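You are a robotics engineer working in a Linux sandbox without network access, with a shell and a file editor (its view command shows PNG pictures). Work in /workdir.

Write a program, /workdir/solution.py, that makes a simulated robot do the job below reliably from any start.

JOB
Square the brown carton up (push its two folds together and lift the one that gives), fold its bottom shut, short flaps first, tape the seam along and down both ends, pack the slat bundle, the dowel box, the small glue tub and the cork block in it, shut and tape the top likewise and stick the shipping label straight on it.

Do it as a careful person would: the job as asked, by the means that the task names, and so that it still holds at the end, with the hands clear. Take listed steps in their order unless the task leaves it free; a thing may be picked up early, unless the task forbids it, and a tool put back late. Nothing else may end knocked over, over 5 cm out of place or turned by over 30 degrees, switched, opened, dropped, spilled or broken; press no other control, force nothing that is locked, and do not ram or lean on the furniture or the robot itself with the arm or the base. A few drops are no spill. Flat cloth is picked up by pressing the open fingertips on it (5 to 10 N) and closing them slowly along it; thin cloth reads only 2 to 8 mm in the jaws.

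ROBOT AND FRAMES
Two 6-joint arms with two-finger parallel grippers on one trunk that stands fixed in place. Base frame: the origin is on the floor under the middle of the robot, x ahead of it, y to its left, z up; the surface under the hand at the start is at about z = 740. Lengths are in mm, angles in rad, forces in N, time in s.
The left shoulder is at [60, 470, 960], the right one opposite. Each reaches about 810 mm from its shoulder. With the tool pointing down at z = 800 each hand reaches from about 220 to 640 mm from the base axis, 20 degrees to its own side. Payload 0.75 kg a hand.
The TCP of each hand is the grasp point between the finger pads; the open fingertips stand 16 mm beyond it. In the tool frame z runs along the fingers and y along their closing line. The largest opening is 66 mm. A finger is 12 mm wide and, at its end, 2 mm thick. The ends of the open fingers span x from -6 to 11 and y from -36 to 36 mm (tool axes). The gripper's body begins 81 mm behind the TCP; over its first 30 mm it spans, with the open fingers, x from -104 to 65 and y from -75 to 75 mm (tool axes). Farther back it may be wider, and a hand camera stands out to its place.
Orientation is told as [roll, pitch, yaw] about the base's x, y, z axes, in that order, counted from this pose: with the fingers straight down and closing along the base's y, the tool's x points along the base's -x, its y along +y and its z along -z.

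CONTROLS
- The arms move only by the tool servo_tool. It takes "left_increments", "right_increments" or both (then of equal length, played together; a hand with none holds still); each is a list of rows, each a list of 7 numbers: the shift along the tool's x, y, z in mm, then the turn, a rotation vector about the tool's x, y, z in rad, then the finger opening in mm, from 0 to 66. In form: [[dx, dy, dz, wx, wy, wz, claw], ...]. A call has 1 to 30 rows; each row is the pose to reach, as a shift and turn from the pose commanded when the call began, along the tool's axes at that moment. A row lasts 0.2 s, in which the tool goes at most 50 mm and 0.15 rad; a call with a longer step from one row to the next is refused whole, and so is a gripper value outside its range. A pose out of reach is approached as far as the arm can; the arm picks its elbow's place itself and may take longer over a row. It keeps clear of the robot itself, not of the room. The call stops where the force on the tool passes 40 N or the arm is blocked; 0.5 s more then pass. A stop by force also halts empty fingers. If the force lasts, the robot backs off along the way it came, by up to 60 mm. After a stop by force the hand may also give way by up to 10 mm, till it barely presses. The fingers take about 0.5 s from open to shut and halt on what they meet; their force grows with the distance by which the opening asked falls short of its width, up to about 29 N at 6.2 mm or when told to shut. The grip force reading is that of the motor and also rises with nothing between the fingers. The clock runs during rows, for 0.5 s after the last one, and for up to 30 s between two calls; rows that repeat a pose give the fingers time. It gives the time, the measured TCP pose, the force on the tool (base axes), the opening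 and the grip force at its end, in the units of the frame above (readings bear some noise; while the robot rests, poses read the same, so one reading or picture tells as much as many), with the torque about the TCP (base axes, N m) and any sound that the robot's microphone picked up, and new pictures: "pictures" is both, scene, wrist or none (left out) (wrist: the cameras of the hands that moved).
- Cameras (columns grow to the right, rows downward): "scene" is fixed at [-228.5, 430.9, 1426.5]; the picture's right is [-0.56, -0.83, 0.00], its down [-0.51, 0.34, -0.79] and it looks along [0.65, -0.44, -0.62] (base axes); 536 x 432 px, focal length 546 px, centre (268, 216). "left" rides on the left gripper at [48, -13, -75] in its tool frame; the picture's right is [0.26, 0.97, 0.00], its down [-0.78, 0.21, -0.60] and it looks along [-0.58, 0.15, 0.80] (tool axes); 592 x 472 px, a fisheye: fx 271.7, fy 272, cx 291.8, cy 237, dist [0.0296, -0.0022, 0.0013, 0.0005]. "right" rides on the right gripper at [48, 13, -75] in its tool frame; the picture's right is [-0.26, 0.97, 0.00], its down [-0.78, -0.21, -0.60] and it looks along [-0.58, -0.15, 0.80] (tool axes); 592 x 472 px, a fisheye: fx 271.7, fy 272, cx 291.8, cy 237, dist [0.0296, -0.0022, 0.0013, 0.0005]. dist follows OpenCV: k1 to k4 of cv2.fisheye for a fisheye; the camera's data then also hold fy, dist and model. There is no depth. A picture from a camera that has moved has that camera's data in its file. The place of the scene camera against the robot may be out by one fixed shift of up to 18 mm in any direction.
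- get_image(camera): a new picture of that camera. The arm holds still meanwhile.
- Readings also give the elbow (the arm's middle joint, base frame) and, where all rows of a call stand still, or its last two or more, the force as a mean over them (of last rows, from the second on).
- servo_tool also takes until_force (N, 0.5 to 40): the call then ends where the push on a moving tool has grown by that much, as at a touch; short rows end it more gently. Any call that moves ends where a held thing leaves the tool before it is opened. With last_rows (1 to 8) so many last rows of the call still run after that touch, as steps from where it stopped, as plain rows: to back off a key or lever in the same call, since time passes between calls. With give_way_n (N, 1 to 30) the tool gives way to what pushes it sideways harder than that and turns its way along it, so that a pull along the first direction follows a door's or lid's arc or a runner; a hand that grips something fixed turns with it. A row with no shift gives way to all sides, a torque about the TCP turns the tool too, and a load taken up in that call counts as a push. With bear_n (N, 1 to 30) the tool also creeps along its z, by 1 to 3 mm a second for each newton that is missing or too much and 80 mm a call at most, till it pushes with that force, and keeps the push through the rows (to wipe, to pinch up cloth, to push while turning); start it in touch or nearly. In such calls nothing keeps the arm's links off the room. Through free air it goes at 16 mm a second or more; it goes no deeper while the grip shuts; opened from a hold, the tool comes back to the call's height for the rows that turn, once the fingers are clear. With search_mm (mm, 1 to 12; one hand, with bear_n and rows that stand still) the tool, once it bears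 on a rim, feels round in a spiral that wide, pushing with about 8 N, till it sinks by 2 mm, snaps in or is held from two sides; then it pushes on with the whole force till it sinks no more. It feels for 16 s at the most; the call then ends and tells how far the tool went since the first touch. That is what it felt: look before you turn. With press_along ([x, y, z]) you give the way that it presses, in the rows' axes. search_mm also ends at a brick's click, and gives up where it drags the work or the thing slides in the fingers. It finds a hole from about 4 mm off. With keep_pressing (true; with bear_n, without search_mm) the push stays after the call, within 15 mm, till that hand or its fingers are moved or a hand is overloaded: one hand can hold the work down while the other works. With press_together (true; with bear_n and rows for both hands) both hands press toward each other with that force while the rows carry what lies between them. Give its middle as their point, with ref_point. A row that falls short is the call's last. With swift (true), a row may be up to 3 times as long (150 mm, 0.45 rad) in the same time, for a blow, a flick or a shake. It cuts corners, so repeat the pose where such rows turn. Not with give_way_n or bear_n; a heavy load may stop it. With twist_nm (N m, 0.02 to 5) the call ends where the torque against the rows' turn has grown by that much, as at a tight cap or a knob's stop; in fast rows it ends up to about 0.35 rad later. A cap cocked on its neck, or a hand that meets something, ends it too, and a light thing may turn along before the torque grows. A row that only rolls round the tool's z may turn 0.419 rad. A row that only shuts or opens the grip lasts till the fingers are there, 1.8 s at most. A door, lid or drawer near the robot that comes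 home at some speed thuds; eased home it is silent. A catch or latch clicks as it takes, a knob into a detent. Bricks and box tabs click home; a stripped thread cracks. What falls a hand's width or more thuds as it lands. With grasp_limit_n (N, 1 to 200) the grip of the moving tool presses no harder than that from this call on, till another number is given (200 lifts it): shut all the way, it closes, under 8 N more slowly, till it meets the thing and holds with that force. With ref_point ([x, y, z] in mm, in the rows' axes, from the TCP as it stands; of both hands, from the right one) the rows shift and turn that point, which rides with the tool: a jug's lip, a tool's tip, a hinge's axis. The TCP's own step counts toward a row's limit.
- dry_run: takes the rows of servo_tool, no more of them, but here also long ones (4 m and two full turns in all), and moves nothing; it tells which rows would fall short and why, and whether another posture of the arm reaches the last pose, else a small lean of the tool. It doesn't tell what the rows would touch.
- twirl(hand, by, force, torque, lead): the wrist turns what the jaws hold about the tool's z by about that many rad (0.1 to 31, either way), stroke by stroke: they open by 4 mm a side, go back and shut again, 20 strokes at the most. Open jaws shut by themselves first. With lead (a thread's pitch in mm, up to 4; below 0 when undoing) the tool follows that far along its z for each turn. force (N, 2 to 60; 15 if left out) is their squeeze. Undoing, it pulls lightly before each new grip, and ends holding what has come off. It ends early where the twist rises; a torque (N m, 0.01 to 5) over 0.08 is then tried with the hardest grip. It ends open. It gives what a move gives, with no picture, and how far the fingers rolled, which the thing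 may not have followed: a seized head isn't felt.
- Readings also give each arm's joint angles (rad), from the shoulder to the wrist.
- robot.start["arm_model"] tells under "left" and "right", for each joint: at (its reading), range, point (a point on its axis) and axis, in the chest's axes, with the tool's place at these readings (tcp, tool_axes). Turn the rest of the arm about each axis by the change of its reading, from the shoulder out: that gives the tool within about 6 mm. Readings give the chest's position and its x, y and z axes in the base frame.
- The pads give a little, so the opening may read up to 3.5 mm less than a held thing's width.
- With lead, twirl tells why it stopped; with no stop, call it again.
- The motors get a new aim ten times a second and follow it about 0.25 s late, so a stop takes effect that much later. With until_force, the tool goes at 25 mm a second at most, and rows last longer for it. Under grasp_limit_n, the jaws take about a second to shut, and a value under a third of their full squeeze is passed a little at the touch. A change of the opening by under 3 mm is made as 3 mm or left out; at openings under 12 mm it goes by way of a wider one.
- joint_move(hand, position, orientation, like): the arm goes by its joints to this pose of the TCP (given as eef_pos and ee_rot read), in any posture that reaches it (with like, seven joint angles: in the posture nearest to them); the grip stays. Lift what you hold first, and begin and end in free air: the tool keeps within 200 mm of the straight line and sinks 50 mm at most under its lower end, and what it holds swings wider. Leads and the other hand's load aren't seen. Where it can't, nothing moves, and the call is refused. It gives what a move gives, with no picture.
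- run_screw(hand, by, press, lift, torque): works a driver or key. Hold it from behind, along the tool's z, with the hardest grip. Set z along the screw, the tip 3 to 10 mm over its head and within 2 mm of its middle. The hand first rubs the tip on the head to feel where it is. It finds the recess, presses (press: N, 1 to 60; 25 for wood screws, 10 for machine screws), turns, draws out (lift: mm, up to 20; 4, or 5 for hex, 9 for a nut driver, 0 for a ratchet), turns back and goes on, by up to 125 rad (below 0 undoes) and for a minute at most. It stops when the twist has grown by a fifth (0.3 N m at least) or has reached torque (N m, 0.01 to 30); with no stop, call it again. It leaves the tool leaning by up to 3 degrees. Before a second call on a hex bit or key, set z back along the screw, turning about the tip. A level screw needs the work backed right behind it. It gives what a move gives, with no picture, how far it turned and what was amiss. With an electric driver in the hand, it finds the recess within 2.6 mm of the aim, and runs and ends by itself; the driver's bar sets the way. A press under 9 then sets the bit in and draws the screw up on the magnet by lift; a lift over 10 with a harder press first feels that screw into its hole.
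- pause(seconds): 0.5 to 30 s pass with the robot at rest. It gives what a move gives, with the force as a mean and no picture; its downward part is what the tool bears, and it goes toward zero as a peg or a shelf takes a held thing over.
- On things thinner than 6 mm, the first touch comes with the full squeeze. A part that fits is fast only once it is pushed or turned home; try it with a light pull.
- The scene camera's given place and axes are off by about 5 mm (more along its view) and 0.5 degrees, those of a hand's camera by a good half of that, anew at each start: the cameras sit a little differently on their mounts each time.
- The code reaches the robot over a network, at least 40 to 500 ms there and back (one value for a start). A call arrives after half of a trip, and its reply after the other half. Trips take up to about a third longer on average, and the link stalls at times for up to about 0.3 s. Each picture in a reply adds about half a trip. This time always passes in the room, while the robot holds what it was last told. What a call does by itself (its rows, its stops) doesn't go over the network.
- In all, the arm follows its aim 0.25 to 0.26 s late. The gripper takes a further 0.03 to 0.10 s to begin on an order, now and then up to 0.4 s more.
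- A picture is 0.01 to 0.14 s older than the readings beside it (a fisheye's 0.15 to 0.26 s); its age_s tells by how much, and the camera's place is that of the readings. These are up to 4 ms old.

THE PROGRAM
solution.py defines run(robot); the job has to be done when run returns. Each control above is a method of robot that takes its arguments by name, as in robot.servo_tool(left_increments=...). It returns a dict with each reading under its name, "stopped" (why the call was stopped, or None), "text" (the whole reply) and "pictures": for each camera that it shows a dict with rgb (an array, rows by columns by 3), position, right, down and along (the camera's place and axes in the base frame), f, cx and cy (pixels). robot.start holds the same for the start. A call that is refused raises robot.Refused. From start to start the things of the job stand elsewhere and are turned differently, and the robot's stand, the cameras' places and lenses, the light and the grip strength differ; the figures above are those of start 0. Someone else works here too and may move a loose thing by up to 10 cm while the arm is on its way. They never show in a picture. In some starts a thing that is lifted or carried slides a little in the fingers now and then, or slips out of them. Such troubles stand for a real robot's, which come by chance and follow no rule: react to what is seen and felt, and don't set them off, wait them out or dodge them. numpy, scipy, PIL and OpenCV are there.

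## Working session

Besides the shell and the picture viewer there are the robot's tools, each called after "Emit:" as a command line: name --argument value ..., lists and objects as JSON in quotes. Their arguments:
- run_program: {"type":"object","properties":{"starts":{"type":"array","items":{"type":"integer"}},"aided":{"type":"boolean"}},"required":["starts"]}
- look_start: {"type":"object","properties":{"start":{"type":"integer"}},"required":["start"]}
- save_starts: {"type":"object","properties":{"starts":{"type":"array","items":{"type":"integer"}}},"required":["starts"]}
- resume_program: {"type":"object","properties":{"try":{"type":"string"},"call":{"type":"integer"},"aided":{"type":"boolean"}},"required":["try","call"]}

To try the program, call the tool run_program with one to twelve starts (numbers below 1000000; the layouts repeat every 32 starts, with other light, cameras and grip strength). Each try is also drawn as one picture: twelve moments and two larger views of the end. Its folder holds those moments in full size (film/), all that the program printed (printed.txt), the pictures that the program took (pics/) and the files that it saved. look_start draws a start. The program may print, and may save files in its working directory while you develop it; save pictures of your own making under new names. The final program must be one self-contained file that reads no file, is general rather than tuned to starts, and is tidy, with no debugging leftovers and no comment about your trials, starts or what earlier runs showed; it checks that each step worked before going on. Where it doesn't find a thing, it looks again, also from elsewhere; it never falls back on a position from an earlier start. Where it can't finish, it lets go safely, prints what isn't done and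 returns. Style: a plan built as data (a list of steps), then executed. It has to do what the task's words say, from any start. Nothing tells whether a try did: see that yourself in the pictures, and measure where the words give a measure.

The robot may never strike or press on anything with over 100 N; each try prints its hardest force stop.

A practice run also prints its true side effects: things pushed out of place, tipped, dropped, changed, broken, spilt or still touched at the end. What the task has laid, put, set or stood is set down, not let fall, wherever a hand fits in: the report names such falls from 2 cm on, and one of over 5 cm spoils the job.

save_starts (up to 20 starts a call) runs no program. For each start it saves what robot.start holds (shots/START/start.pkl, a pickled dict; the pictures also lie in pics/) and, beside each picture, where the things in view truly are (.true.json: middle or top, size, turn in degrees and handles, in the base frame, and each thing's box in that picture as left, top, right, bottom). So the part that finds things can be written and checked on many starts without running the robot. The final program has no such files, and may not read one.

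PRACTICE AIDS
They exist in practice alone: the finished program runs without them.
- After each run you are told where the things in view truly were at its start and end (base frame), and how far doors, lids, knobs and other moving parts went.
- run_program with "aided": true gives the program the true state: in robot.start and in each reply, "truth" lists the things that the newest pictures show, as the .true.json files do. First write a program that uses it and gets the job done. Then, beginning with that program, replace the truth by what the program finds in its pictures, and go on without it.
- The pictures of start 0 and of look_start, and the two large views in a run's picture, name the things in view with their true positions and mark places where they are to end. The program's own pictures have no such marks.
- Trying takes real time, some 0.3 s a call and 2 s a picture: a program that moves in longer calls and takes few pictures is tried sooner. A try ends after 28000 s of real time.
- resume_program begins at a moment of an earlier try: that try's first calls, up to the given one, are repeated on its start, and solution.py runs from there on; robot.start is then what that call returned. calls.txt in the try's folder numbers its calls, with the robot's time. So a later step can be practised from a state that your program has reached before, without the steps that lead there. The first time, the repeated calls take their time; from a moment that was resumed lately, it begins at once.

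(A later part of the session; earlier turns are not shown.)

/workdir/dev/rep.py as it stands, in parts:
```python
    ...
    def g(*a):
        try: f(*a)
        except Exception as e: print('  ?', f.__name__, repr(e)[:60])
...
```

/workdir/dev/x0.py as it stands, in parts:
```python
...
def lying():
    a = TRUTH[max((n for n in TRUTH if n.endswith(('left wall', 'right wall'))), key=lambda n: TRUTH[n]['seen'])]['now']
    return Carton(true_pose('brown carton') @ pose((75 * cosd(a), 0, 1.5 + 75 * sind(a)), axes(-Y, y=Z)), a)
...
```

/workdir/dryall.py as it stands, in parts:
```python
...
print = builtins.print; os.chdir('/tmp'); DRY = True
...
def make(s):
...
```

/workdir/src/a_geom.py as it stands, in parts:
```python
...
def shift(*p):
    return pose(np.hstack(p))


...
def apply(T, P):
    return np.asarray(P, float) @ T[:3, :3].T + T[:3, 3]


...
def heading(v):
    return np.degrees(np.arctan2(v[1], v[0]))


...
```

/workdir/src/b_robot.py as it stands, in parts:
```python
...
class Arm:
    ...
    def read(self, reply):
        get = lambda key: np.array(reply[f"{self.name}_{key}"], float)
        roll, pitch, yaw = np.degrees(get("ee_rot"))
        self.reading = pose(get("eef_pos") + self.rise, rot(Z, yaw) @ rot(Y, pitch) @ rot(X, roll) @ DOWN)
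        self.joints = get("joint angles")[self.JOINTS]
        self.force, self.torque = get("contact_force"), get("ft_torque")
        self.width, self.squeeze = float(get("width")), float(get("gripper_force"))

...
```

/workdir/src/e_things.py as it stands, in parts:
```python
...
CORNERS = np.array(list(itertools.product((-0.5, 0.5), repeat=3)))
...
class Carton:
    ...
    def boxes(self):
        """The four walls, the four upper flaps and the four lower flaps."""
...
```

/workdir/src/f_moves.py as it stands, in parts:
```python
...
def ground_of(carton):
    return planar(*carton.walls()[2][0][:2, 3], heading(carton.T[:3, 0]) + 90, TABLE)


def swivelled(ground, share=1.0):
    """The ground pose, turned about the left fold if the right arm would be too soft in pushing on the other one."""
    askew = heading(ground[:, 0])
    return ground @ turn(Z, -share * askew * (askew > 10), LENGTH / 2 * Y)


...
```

```bash
cd /workdir && cat > t4.py <<'E'
import sys; sys.argv=['', '[]']; exec(open('/workdir/dryall.py').read())
for s in range(32):
    j=make(s); g=swivelled(ground_of(j.carton)); m=lambda c:min(apply(T,CORNERS*z)[:,0].min() for T,z in c.boxes())
    print(s,round(heading(ground_of(j.carton)[:,0])),*[round(m(c)) for c in (j.carton,lying(g,2),lying(g@shift(0,-122,0),84))],end='; ')
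E
./py t4.py; cat py
```

```text
0 18 277 271 271; 1 32 267 247 247; 2 -14 227 227 230; 3 -26 208 208 213; 4 -4 277 277 278; 5 14 302 298 298; 6 -6 285 285 287; 7 0 362 362 362; 8 -23 290 290 295; 9 -2 387 387 387; 10 -5 188 188 189; 11 0 362 362 362; 12 -2 358 358 359; 13 -8 261 261 263; 14 -3 317 317 318; 15 0 312 312 312; 16 -7 202 202 204; 17 21 252 243 243; 18 -16 282 282 285; 19 -7 169 169 171; 20 -15 176 176 179; 21 8 329 329 346; 22 -5 300 300 301; 23 7 211 211 226; 24 0 312 312 312; 25 7 273 273 288; 26 19 220 213 213; 27 6 279 279 292; 28 -22 235 235 240; 29 5 305 305 315; 30 24 282 271 271; 31 20 260 252 252; #!/bin/bash
cd /workdir; PYTHONPATH=$PYTHONPATH:/workdir exec python3 "$@"
```

```bash
cd /workdir && for s in 60 62 63 64 65 66 67 81 85 87; do echo "$s $(grep -h '  tape \|s 126 40' runs/094_start$s/out.txt | sed 's/s 126 40 -9//; s/rip,* */r/g' | tr -s ' ' | tr '\n' ';')"; done | cut -c1-330; ls -la runs/*/log.pkl | tail -8 | awk '{print $5,$9}'; ls /tmp/*.pkl | head -40 | tr '\n' ' '
```

```text
60  -10 0 | -14 5 0 22.3 rr; tape 28 35 80 80 77 76 75 73 72 100 96; -10 0 | -17 7 -1 22.5 rsnap, rr; tape 57 55 79 79 76 76 76 74 66 75 65;
62  -10 0 | -16 10 1 22.0 rr; tape 8 8 70 71 71 74 73 71 63 85 83; tape 6 11 73 75 76 79 77 69 58 97 93; tape 6 8 69 65 62 71 71 67 61 75 72;
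63  -10 0 | -14 5 0 22.3 rr; tape 28 32 77 81 82 75 76 72 72 112 103; -10 0 | -13 5 -1 22.0 rsnap, rr; tape 57 57 82 78 77 76 75 70 68 92 106;
64  -10 0 | -13 6 0 22.1 rr; tape 47 50 73 71 70 71 70 72 63 82 81; -10 0 | -15 6 0 21.8 rsnap, rr; tape 31 39 73 68 75 73 74 70 68 72 76;
65  -10 0 | -17 7 0 22.6 rr; tape 40 46 83 81 81 75 74 73 64 86 84; -10 0 | -18 6 -1 22.7 rsnap, rr; tape 61 58 81 79 78 79 76 74 65 81 81;
66  -10 0 | -15 7 0 22.0 rr; tape 35 40 86 82 84 79 83 80 78 89 98; -10 0 | -16 5 0 22.2 rsnap, rr; tape 48 49 80 80 81 83 80 83 81 94 92;
67  -10 0 | -16 7 0 22.4 rr; tape 28 33 79 79 79 78 78 79 77 97 96; -10 0 | -16 8 0 22.4 rsnap, rr; tape 30 25 80 80 80 78 79 79 79 93 84;
81  -10 0 | -16 4 0 22.4 rr; tape 26 30 74 74 76 75 76 74 78 79 78; -10 0 | -16 5 -1 22.4 rsnap, rr; tape 49 52 76 76 78 77 76 72 78 57 56;
85  -10 0 | -15 7 -1 22.0 rr; tape 46 46 71 72 71 71 71 67 56 84 82; -10 0 | -17 8 2 22.2 rsnap, rr; tape 31 32 72 72 73 73 72 72 64 82 78;
87  -10 0 | -16 6 0 22.1 rr; tape 26 30 73 75 77 76 75 75 80 74 77; -10 0 | -19 7 0 22.1 rsnap, rr; tape 50 52 83 77 80 81 79 74 74 64 58;
33897985 runs/082_start19/log.pkl
40117181 runs/082_start5/log.pkl
32235285 runs/083_start0/log.pkl
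27312998 runs/083_start15/log.pkl
39799100 runs/083_start5/log.pkl
33489812 runs/085_start5/log.pkl
9570021 runs/088_start0/log.pkl
39126057 runs/089_start33/log.pkl
/tmp/log.pkl /tmp/m0.pkl /tmp/m19.pkl /tmp/m2.pkl /tmp/m5.pkl /tmp/m9.pkl /tmp/r4_0.pkl /tmp/r4_1.pkl 
```

```bash
cd /workdir && rm -f v/a.png; python3 -c "
import cv2; im=cv2.imread('/workdir/runs/094_start62/film.png'); cv2.imwrite('v/a.png',im[400:])"
```

```text
(no output)
```

View /workdir/v/a.png

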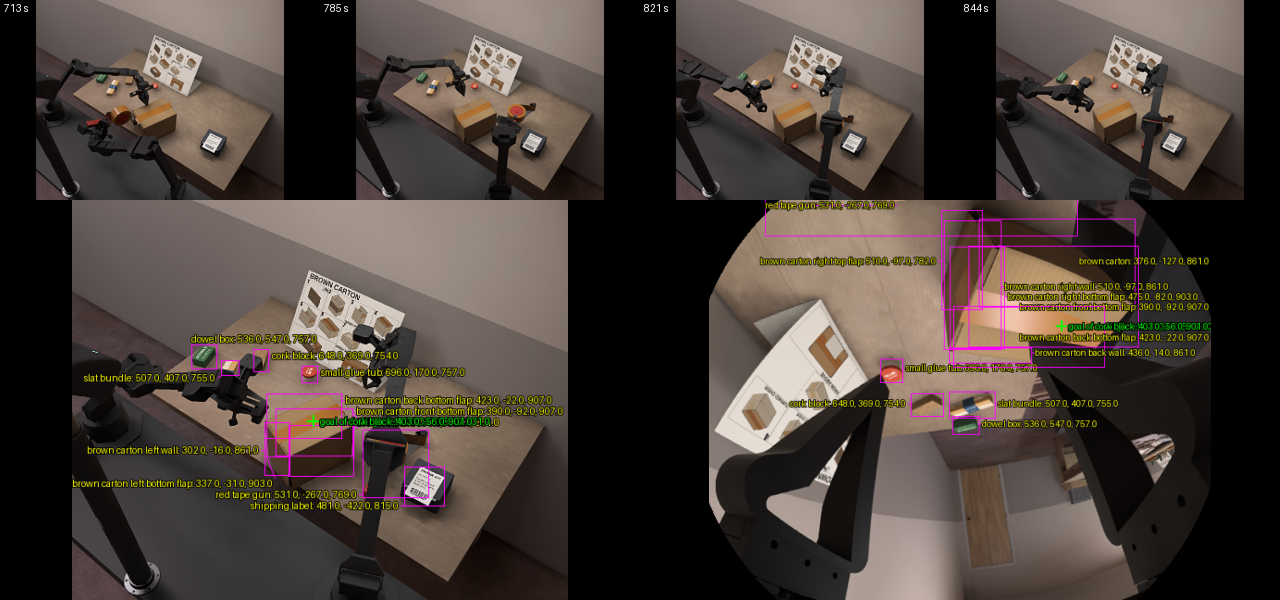

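```bash
cd /workdir
rm -f v/a.png; python3 -c "
import cv2; im=cv2.imread('/workdir/runs/094_start62/film.png'); cv2.imwrite('v/a.png',cv2.resize(im[600:800,900:1200],None,fx=3,fy=3,interpolation=cv2.INTER_CUBIC))"
```

```text
(no output)
```

View /workdir/v/a.png

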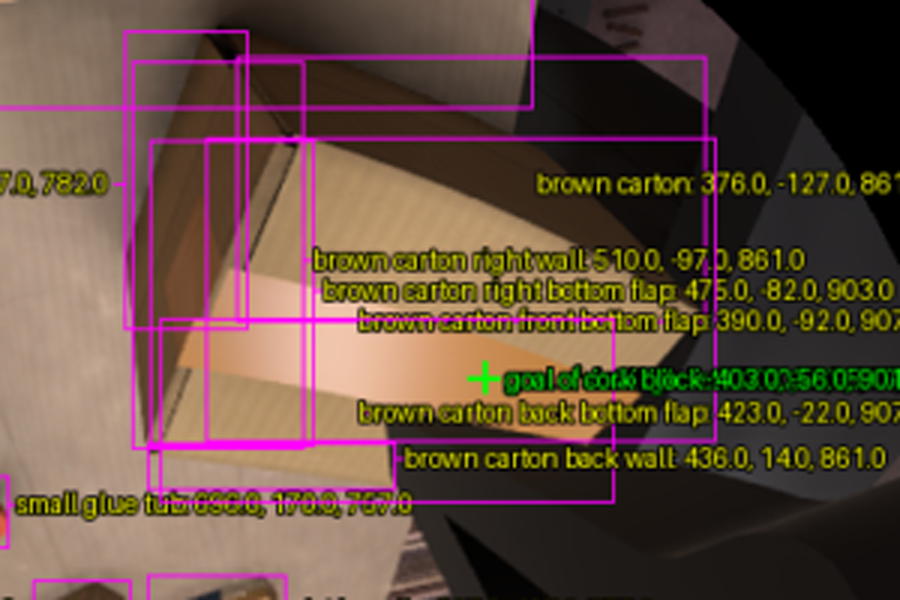

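```bash
cd /workdir && python3 -c "
import cv2,numpy as np; im=cv2.imread('v/a.png')[...,::-1].astype(float)
for n,(x,y) in dict(tape=(185,265),tape2=(180,295),card=(205,170),card2=(160,360),card3=(190,205)).items():
    c=100*np.log(np.median(im[y-5:y+5,x-4:x+4].reshape(-1,3),0)+6); print(n,np.round([c[0]-c[1],c[1]-c[2],c[1]]))"
```

```text
tape [ 39.  39. 438.]
tape2 [ 39.  40. 438.]
card [ 126. -105.  375.]
card2 [105. -81. 395.]
card3 [ 32.  41. 419.]
```

```bash
cd /workdir && grep -n -B12 -A22 "pick -inf" runs/094_start85/out.txt | cut -c1-130 | grep -v "L#.*feeder"; sed -n '/CK 11/,$p' runs/094_start85/out.txt | grep -v "C#" | cut -c1-120 | head -30
```

```text
109-CK 4.0 keep_room call 316 t=628
110-CK 4.1 park call 320 t=645
111-  pick 10.7 l2 r0
112-  C#328 3306 0.57 427 -80 862 y-29 c88 [88 90 88 90] e1.4
113-  C#338 3738 0.61 405 46 788 y-25 c92 [0 0 0 0] e0.5
114-CK 4.2 turn_over call 338 t=689
115-CK 4.3 park call 341 t=707
116-  L#343 slat 105 0.76 610 139 754 y-45 e 0 0 -1 y1
117-  L#345 slat 106 0.76 610 139 754 y-45 e 0 0 -1 y1
118-  pick 8.3 l2
119-  L#349 slat 26 0.52 607 66 755 y-46 e 1 -2 0 y-0
120-  L#351 slat 26 0.52 607 66 755 y-46 e 1 -2 0 y-0
121:  pick -inf
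122-left [-99, -99, -99, -99, -99, -99, -99, -99, -99, -99, -99, -99, -99, -99, -99, -99]
123-    [None, None, None]
124-Trying to pack the slat bundle: the hands cannot get there.
125-  pick 20.0 l0
126-  pick 20.0 r0
127-  C#368 3029 0.60 405 47 789 y-25 c93 [0 0 0 0] e1.4
128-  L#371 gun 123 0.82 562 -364 769 y27
129-  L#371 cork 72 0.77 537 255 752 y-87 e 1 -1 -2 y0
131-  L#371 dowel 109 0.81 628 301 756 y-92 e 1 0 -1 y-1
132-  L#371 slat 103 0.71 607 67 754 y-46 e 1 -1 -1 y-0
133-  L#371 tub 46 0.73 496 388 756 y-161 e 0 -1 -1 y-0
134-CK 5.-1 start_afresh call 371 t=740
135-  L#374 slat 100 0.71 607 67 754 y-46 e 1 -1 -1 y-0
136-  L#376 slat 90 0.67 607 67 754 y-46 e 1 -1 -1 y-0
137-  style 50 13
138-  spot slat 7.0 (array([435., 265.]), 90)
139-  L#378 slat 100 0.71 607 67 754 y-46 e 1 -1 -1 y-0
140-  pick 6.3 l16
141-  L#384 slat 53 0.72 606 66 754 y-46 e 0 -2 -1 y0
142-  grip slat 46.2 22.9 [ 0.5 -1.8  0.7]
143-  pick 9.0 l1
CK 11.0 press_label call 792 t=1518
CK 12.0 park call 794 t=1526
  L#796 gun 136 0.80 564 -362 767 y27 e 2 1 -2 y0
  L#798 gun 134 0.77 563 -361 768 y27 e 2 2 -1 y0
  pick 7.1 r0
  L#805 gun 142 0.80 563 -362 766 y27 e 1 0 -3 y1
  grip gun 21.6 33.2 [-0.  -1.2 -1.2]
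  ! 811 stopped in row 8 (right hand): the held thing left the tool
  L#816 gun 130 0.81 558 -382 768 y25 e 1 1 -1 y1
  pick 7.1 r0
  L#819 gun 147 0.82 558 -382 767 y25 e 0 0 -2 y0
  grip gun 21.6 32.5 [ 1.3  0.9 -0.1]
  pick 6.3 r5
  G#832 gun 88 0.71 d -1 2 -1 r [0.5 1.6 0.6] w21.6 true -2 1 0
  down 1 0 -1 | 3 2 3
  L#840 gun 149 0.82 568 -362 768 y25 e 0 1 -1 y1
Trying to tidy up: the gun is not in its place.
  pick 20.0 l0
  pick 20.0 r0
  L#864 gun 200 0.84 568 -362 769 y25 e 0 2 0 y1
  L#864 feeder -89 0.00 629 -585 815 y-94 e 219 -480 -20 y31
CK 12.-1 start_afresh call 864 t=1631
CK 12.0 park call 866 t=1658
  L#868 gun 138 0.80 568 -363 766 y25 e 1 1 -3 y1
  L#870 gun 136 0.79 569 -362 768 y25 e 1 2 -1 y1
  pick 7.1 r0
  L#875 gun 147 0.82 568 -363 768 y24 e 0 1 -1 y1
  grip gun 21.6 33.1 [ 0.4  0.4 -0.9]
  pick 6.3 r5
  G#885 gun 88 0.71 d 0 2 -1 r [0.3 1.4 0.4] w21.6 true -1 1 1
```

```bash
cd /workdir; ls; wc -l src/*.py; cat mk.sh; cat dc.sh; cat da.sh; cat sub.py; ls runs 2>/dev/null | tail -5
```

```text
__pycache__
cal1.py
cal2.py
cal3.py
cal4.py
cal5.py
cols.py
ct.py
da.sh
dc.sh
design.py
design2.py
design3.py
dev
dry.py
dryall.py
extra.json
f.py
id1.py
mk.sh
mont.py
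mv.py
o.sh
o2.py
ob.pkl
off.py
ortho.py
out.sh
pe.py
pe2.py
pe3.py
pics
pl.py
plane.py
pt1.py
pt2.py
pt2d.py
pt3.py
pt4.py
pt4d.py
pt4s.py
py
runs
shots
solution.py
src
start0
sub.py
t1.py
t2.py
t3.py
t4.py
tipfit.py
v
   131 src/a_geom.py
   296 src/b_robot.py
   123 src/c_view.py
   185 src/d_plan.py
    98 src/e_things.py
   260 src/f_moves.py
   258 src/g_sight.py
   136 src/h_state.py
   744 src/i_steps.py
    72 src/j_main.py
  2303 total
#!/bin/bash
cd /workdir; cat src/*.py dev/devtools.py $(for f in "$@"; do echo dev/$f.py; done) > solution.py; python3 -m py_compile solution.py
#!/bin/bash
/workdir/da.sh "$@" | sed 's/slide 130//; s/style [0-9]* [0-9]*//g; s/ (array([^)]*), [-0-9]*)//g; s/  */ /g' | awk '{o=$1; for(i=2;i<=NF;i++) if ($i !~ /^[0-9]+$/ || $i<2) o=o" "$i; print o}' | sed 's/\( |[0-9]*:\)* |/ |/g' | cut -c1-220
#!/bin/bash
cd /workdir; export EX=${EX:--999} OMP_NUM_THREADS=1 OPENBLAS_NUM_THREADS=1
timeout 560 python3 dryall.py "list($1)[::2]" "${@:2}" > /tmp/d0.txt 2>&1 & timeout 560 python3 dryall.py "list($1)[1::2]" "${@:2}" > /tmp/d1.txt 2>&1; wait; cat /tmp/d0.txt /tmp/d1.txt | sort -s -n
def _p(f): return '/workdir/' + (f if '.' in f else f'src/{f}.py')
def sub(f,a,b,n=None):
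    f=_p(f); s=open(f).read(); assert a in s,(f,a); open(f,'w').write(s.replace(a,b))
def cut(f,a,b,new):
    """replace from the start of a up to (not including) b; b None = end of file"""
    f=_p(f); s=open(f).read(); i=s.index(a); j=s.index(b,i+1) if b else len(s); open(f,'w').write(s[:i]+new+s[j:])
094_start67
094_start81
094_start83
094_start85
094_start87
```

```bash
cd /workdir; cat src/a_geom.py src/b_robot.py
```

```text
"""Squares up, tapes, packs, shuts and labels a carton with two arms.

Lengths are in mm and all poses are 4 x 4 matrices in the robot's base frame.
"""
import itertools
import re
from functools import partial

import cv2
import numpy as np
from scipy.optimize import least_squares

X, Y, Z = np.eye(3)
DOWN = np.diag([-1.0, 1.0, -1.0])


class Failure(Exception):
    """A step cannot be completed."""


class Refusal(Failure):
    """The robot did not accept a call."""


class Slip(Failure):
    """What a hand held has left it."""


def require(fact, complaint):
    if not fact:
        raise Failure(complaint)


# ---------------------------------------------------------------- geometry

def vec(*a):
    return np.array(a, float)


def norm(v):
    return np.linalg.norm(v, axis=-1)


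def unit(v):
    v = np.asarray(v, float)
    return v / np.maximum(norm(v), 1e-12)[..., None]


def wrap(a, period=2 * np.pi):
    return (a + period / 2) % period - period / 2


def cosd(a):
    return np.cos(np.radians(a))


def sind(a):
    return np.sin(np.radians(a))


def from_rotvec(w):
    return cv2.Rodrigues(np.asarray(w, float))[0]


def rotvec(R):
    return cv2.Rodrigues(np.ascontiguousarray(R[:3, :3]))[0].ravel()


def rot(axis, degrees):
    return from_rotvec(unit(axis) * np.radians(degrees))


def pose(p=(0, 0, 0), R=np.eye(3)):
    T = np.eye(4)
    T[:3, :3], T[:3, 3] = R, p
    return T


def shift(*p):
    return pose(np.hstack(p))


def turn(axis, degrees, about=(0, 0, 0)):
    R = rot(axis, degrees)
    return pose(about - R @ about, R)


def nudge(x):
    """A small motion: three shifts in mm and three turns in degrees."""
    return pose(x[:3], from_rotvec(np.radians(x[3:6])))


def inv(T):
    return pose(-T[:3, :3].T @ T[:3, 3], T[:3, :3].T)


def apply(T, P):
    return np.asarray(P, float) @ T[:3, :3].T + T[:3, 3]


def blend(A, B, t):
    w = rotvec(A[:3, :3].T @ B[:3, :3])
    return pose(A[:3, 3] + t * (B[:3, 3] - A[:3, 3]), A[:3, :3] @ from_rotvec(w * t))


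def gap(A, B):
    """Distance and angle (degrees) between two poses."""
    return norm(A[:3, 3] - B[:3, 3]), np.degrees(norm(rotvec(inv(A) @ B)))


def axes(z, x=None, y=None):
    """The rotation with this z axis whose x (or y) axis is nearest to the one given."""
    z = unit(z)
    y = unit(np.cross(z, x)) if y is None else unit(np.cross(z, np.cross(y, z)))
    return np.c_[np.cross(y, z), y, z]


def heading(v):
    return np.degrees(np.arctan2(v[1], v[0]))


def planar(x, y, yaw, z=0.0):
    return pose((x, y, z), rot(Z, yaw))


def padded(lists):
    """The lists, brought to one length by repeating their last entries."""
    lists = list(map(list, lists))
    return [entries + entries[-1:] * (max(map(len, lists)) - len(entries)) for entries in lists]


# ---------------------------------------------------------------- robot

TIP = 16.0


def tip_at(p, R):
    """The tool pose that puts the fingertips' midpoint at p."""
    return pose(p, R) @ shift(0, 0, -TIP)


class Arm:
    """Kinematics, calibration and the commanded and measured state of one arm."""

    JOINTS = [0, 1, 3, 4, 5, 6]
    SAG = vec(0.7, 0.15, 0.165, 0.7, 0.45, 3.0)  # degrees per N m
    FRICTION = vec(0.29, 0.15, 0.34, 0.11, 0.03, 0.22)  # degrees
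    LOAD_FRICTION = vec(0, 0.075, 0.035, 0, 0.15, 0)  # degrees per N m

    def __init__(self, name, start):
        self.name, self.side = name, 1 if name == "left" else -1
        model = start["arm_model"][name]
        at, points, dirs, self.limits = (np.array(model[k], float)[self.JOINTS]
                                         for k in ("at", "point", "axis", "range"))
        self.shoulder = points[1] + np.round(start["chest position"])
        upper = points[2] - points[1]
        self.upper, self.fore = norm(upper), norm(points[4] - points[2])
        self.hand = norm(model["tcp"] - points[4])
        self.crank = np.arctan2(upper @ np.cross(dirs[1], Z), upper[2]) - at[1]
        s = np.sign(dirs[0, 2])
        self.signs = vec(s, 1, 1, s, 1, s)
        self.offset, self.rise = np.zeros(6), 0 * Z
        self.read(start)
        self.mount = inv(self.reading) @ camera_pose(start["pictures"][name])
        self.mount_error = np.eye(4)
        self.load, self.cargo = (0.0, vec(0, 0, 0)), np.zeros((0, 4))
        self.opening = float(np.clip(self.width, 0, 66))
        self.resync()

    def read(self, reply):
        get = lambda key: np.array(reply[f"{self.name}_{key}"], float)
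        roll, pitch, yaw = np.degrees(get("ee_rot"))
        self.reading = pose(get("eef_pos") + self.rise, rot(Z, yaw) @ rot(Y, pitch) @ rot(X, roll) @ DOWN)
        self.joints = get("joint angles")[self.JOINTS]
        self.force, self.torque = get("contact_force"), get("ft_torque")
        self.width, self.squeeze = float(get("width")), float(get("gripper_force"))

    def resync(self):
        """Takes the place where the arm is as the place where it is meant to be."""
        self.q, self.aim = self.joints + self.offset, self.now
        self.trim, self.drag, self.sent = np.zeros(6), np.zeros(6), self.q
        self.command, self.synced = self.reading, False
        self.push = np.zeros(3)

    def motor_pose(self, q):
        """The pose to ask for so that, sagging and dragging, the joints come to q."""
        T, points, dirs = self.chain(q)
        masses = ((1, 0.8, 0.3 * points[1] + 0.7 * points[2]), (2, 0.73, 0.37 * points[2] + 0.63 * points[4]),
                  (5, 0.7, apply(T, (-10, 0, -110))), (5, self.load[0], apply(T, self.load[1])))
        weight = np.zeros(6)
        for last, kg, centre in masses:
            lever = (centre - points)[:last + 1]
            weight[:last + 1] += 0.00981 * kg * (lever[:, 0] * dirs[:last + 1, 1] - lever[:, 1] * dirs[:last + 1, 0])
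        weight -= 0.001 * (np.cross(apply(T, Z * TIP) - points, self.push) * dirs).sum(1)
        q = q + self.trim
        self.drag, self.sent = np.clip(self.drag + (q - self.sent) / 0.001, -1, 1), q
        friction = (self.FRICTION + self.LOAD_FRICTION * abs(weight)) * self.drag
        return self.fk(q - self.offset + np.radians(friction - self.SAG * weight))

    def corrected(self, reading, joints, offset):
        return self.fk(joints + offset) @ inv(self.fk(joints)) @ reading

    @property
    def now(self):
        return self.corrected(self.reading, self.joints, self.offset)

    def chain(self, q):
        """The tool pose, a point on each joint's axis and these axes."""
        R, p, points, dirs = np.eye(3), self.shoulder, [], []
        links = (0 * Z, self.upper * vec(np.sin(self.crank), 0, np.cos(self.crank)),
                 0 * Z, self.fore * Z, 0 * Z, self.hand * Z)
        for angle, sign, about_z, link in zip(q * self.signs, self.signs, (1, 0, 0, 1, 0, 1), links):
            c, s = np.cos(angle), np.sin(angle)
            points.append(p)
            dirs.append(R[:, 1 + about_z] * sign)
            R = R @ (((c, -s, 0), (s, c, 0), (0, 0, 1)) if about_z else ((c, 0, s), (0, 1, 0), (-s, 0, c)))
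            p = p + R @ link
        return pose(p, R), np.array(points), np.array(dirs)

    def fk(self, q):
        return self.chain(q)[0]

    def jacobian(self, q):
        T, points, dirs = self.chain(q)
        return T, np.r_[np.cross(dirs, T[:3, 3] - points).T, dirs.T]

    def slack(self, q):
        """How far (rad) the nearest joint is from its limit."""
        return min((q - self.offset - self.limits[:, 0]).min(), (self.limits[:, 1] - q + self.offset).min())

    def postures(self, T):
        """All joint angles within the limits that reach this pose."""
        w = T[:3, 3] - T[:3, 2] * self.hand - self.shoulder
        c = (w @ w - self.upper ** 2 - self.fore ** 2) / (2 * self.upper * self.fore)
        if abs(c) > 1:
            return []
        bend, waist = np.arccos(c), np.arctan2(w[1], w[0])
        lean = np.arctan2(np.hypot(w[0], w[1]), w[2]) - np.arctan2(self.fore * np.sin(bend), self.upper + self.fore * c)
        M = (from_rotvec(Z * waist) @ from_rotvec(Y * (lean + bend))).T @ T[:3, :3]
        a, b, d = np.arctan2(M[1, 2], M[0, 2]), np.arccos(np.clip(M[2, 2], -1, 1)), np.arctan2(M[2, 1], -M[2, 0])
        found = [vec(waist, lean - self.crank, bend + self.crank, *wrist) * self.signs
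                 for wrist in ((a, b, d), (wrap(a + np.pi), -b, wrap(d + np.pi)))]
        return [q for q in found if self.slack(q) > 0]

    def follow(self, T, q):
        """The joint angles for a pose close to that of q."""
        weights = vec(1, 1, 1, 200, 200, 200)
        for _ in range(30):
            at, J = self.jacobian(q)
            miss = np.r_[T[:3, 3] - at[:3, 3], rotvec(T[:3, :3] @ at[:3, :3].T)] * weights
            if norm(miss) < 0.2:
                break
            J = J * weights[:, None]
            q = q + np.linalg.solve(J.T @ J + 30 * np.eye(6), J.T @ miss)
        if norm(miss) > 3 or self.slack(q) < 0:
            raise Failure(f"the {self.name} hand cannot reach {T[:3, 3].round()}")
        return q

    def line(self, q, T, steps):
        qs, start = [q], self.fk(q)
        for t in steps:
            qs.append(self.follow(blend(start, T, t), qs[-1]))
        return qs


class Robot:
    """Moves both arms to true poses and takes pictures whose cameras are placed truly."""

    def __init__(self, link):
        self.link, self.heard = link, ""
        self.left, self.right = Arm("left", link.start), Arm("right", link.start)
        self.arms = (self.left, self.right)
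        self.scene_pose = camera_pose(link.start["pictures"]["scene"])

    def other(self, arm):
        return self.right if arm is self.left else self.left

    def call(self, control, **arguments):
        try:
            reply = getattr(self.link, control)(**arguments)
        except self.link.Refused as refusal:
            raise Refusal(str(refusal)) from refusal
        self.heard += "".join(line for line in reply["text"].splitlines() if line.startswith("heard"))
        if "left_eef_pos" in reply:
            for arm in self.arms:
                arm.read(reply)
        return reply

    def look(self, arm=None):
        name = arm.name if arm else "scene"
        picture = self.call("get_image", camera=name)["pictures"][name]
        if arm is None:
            return View(picture, self.scene_pose)
        reading = shift(arm.rise) @ camera_pose(picture)
        return View(picture, arm.corrected(reading, arm.joints, arm.offset) @ arm.mount_error, arm, reading)

    def level(self, rise):
        """From now on adds this shift to all places of the arms and the cameras."""
        self.scene_pose = shift(rise) @ self.scene_pose
        for arm in self.arms:
            arm.rise, arm.shoulder = arm.rise + rise, arm.shoulder + rise
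            arm.reading, arm.command, arm.aim = shift(rise) @ (arm.reading, arm.command, arm.aim)

    def stop_of(self, reply, *moved):
        """Raises if a call was stopped, unless only a flap left the gap between the fingers of an empty hand.

        A hand that stood still goes on pressing.
        """
        stopped = reply["stopped"] or ("out of reach" if "out of reach" in reply["text"] else "")
        if stopped and not any(f"({arm.name} hand): the held thing" in stopped for arm in self.arms if not arm.load[0]):
            for arm in self.arms:
                if arm in moved or not arm.push.any():
                    arm.resync()
            self.sync(*(arm for arm in self.arms if arm.push.any()))
            raise (Slip if "the held thing" in stopped else Failure)(stopped)
        return stopped

    def jump(self, arm, q):
        """Moves by an absolute order, after which the commanded pose is known exactly."""
        arm.trim = np.zeros(6)
        T = arm.motor_pose(q)
        R = T[:3, :3] @ DOWN
        angles = vec(np.arctan2(R[2, 1], R[2, 2]), -np.arcsin(R[2, 0]), np.arctan2(R[1, 0], R[0, 0]))
        reply = self.call("joint_move", hand=arm.name, position=(T[:3, 3] - arm.rise).tolist(),
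                          orientation=angles.tolist(), like=np.insert(q, 2, 0).tolist())
        arm.command, arm.q, arm.aim, arm.synced = T, q, arm.fk(q), True
        if self.stop_of(reply, arm):
            self.sync(self.other(arm), arm)

    def sync(self, *arms):
        """Restores the commanded poses, which a stop has changed."""
        for arm in arms:
            try:
                self.jump(arm, arm.q)
            except Refusal:
                arm.command, arm.synced = arm.reading, True

    def play(self, tracks, **options):
        """Runs rows of (joint angles, opening, push) for one or both arms."""
        tracks = dict(zip(tracks, padded(tracks.values())))
        self.sync(*(arm for arm in tracks if not arm.synced))
        while any(tracks.values()):
            arguments, ends, done = dict(options), {}, 30
            for arm, rows in tracks.items():
                increments = arguments[arm.name + "_increments"] = []
                for arm.q, arm.opening, arm.push in rows[:done]:
                    ends[arm] = arm.motor_pose(arm.q)
                    step = inv(arm.command) @ ends[arm]
                    increments.append([*step[:3, 3].tolist(), *rotvec(step).tolist(), float(arm.opening)])
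            try:
                reply = self.call("servo_tool", **arguments)
            except Refusal:
                for arm in tracks:
                    arm.resync()
                raise
            for arm in tracks:
                arm.command, arm.aim = ends[arm], arm.fk(arm.q)
            if self.stop_of(reply, *tracks):
                row = re.search(r"row (\d+)", reply["stopped"])
                done = max(min(int(row[1]) if row else done, len(increments)) - 1, 0)
                for arm, rows in tracks.items():
                    arm.q, arm.opening, arm.push = rows[done]
                self.sync(*self.arms)
            tracks = {arm: rows[done:] for arm, rows in tracks.items()}

    def move(self, paths, step=30.0, hold=0, **options):
        """Moves along straight lines through waypoints: a pose, an opening, a push (N) or a tuple of these."""
        tracks = {arm: [(arm.q, arm.opening, arm.push)] for arm in paths}
        for waypoints in zip(*padded(paths.values())):
            legs, n = {}, 1
            for arm, waypoint in zip(paths, waypoints):
                q, opening, push = tracks[arm][-1]
                goal = [opening, push, arm.fk(q)]
                for part in waypoint if isinstance(waypoint, tuple) else (waypoint,):
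                    goal[np.ndim(part)] = part
                lengths = vec(*gap(arm.fk(q), goal[2]), norm(goal[1] - push)) / (step, min(5.0, step / 2), 3)
                legs[arm], n = goal, max(n, int(np.ceil(lengths.max() - 0.05)))
            while True:
                steps = np.arange(1, n + 1) / n
                qs = {arm: arm.line(tracks[arm][-1][0], goal[2], steps) for arm, goal in legs.items()}
                if n > 100 or max(abs(np.diff(q, axis=0)).max() for q in qs.values()) < 0.2:
                    break
                n *= 2
            for arm, (opening, push, _) in legs.items():
                before = tracks[arm][-1][2]
                tracks[arm] += [(q, opening, before + t * (push - before)) for q, t in zip(qs[arm][1:], steps)]
        return self.play({arm: rows[1:] + rows[-1:] * hold for arm, rows in tracks.items()}, **options)

    def go(self, arm, *waypoints, **options):
        return self.move({arm: waypoints}, **options)

    def swing(self, routes, hold=0):
        """Moves by the joints through lists of joint angles."""
        tracks = {}
        for arm, route in routes.items():
            rows, q = [], arm.q
            for goal in route:
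                samples = [arm.fk(q + (goal - q) * t) for t in np.linspace(0, 1, 11)]
                worst = np.max([gap(a, b) for a, b in zip(samples, samples[1:])], axis=0) * 10
                n = int(max(worst[0] / 30, worst[1] / 5, abs(goal - q).max() / 0.14)) + 1
                rows += [(q + (goal - q) * i / n, arm.opening, arm.push) for i in range(1, n + 1)]
                q = goal
            tracks[arm] = rows + rows[-1:] * hold
        return self.play(tracks)

    def flip(self, arm, q):
        """Bends the wrist through its straight posture to the other side."""
        try:
            self.jump(arm, q)
        except Refusal:
            self.swing({arm: [q]}, hold=2)
        if arm.joints[4] * q[4] < 0:
            arm.resync()
            raise Failure(f"the {arm.name} wrist has not flipped")

    def settle(self, *arms, within=1.5):
        """Trims the commands until the soft joints hold the tools where they are meant to be."""
        for _ in range(4):
            off = [arm for arm in arms if max(gap(arm.now, arm.aim) / vec(1, 0.7)) > within]
            if not off:
                break
            for arm in off:
                miss = arm.q - arm.follow(arm.now, arm.q)
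                arm.trim = np.clip(arm.trim + np.clip(miss, -0.025, 0.025), -0.06, 0.06)
            self.play({arm: [(arm.q, arm.opening, arm.push)] * 2 for arm in off})
```

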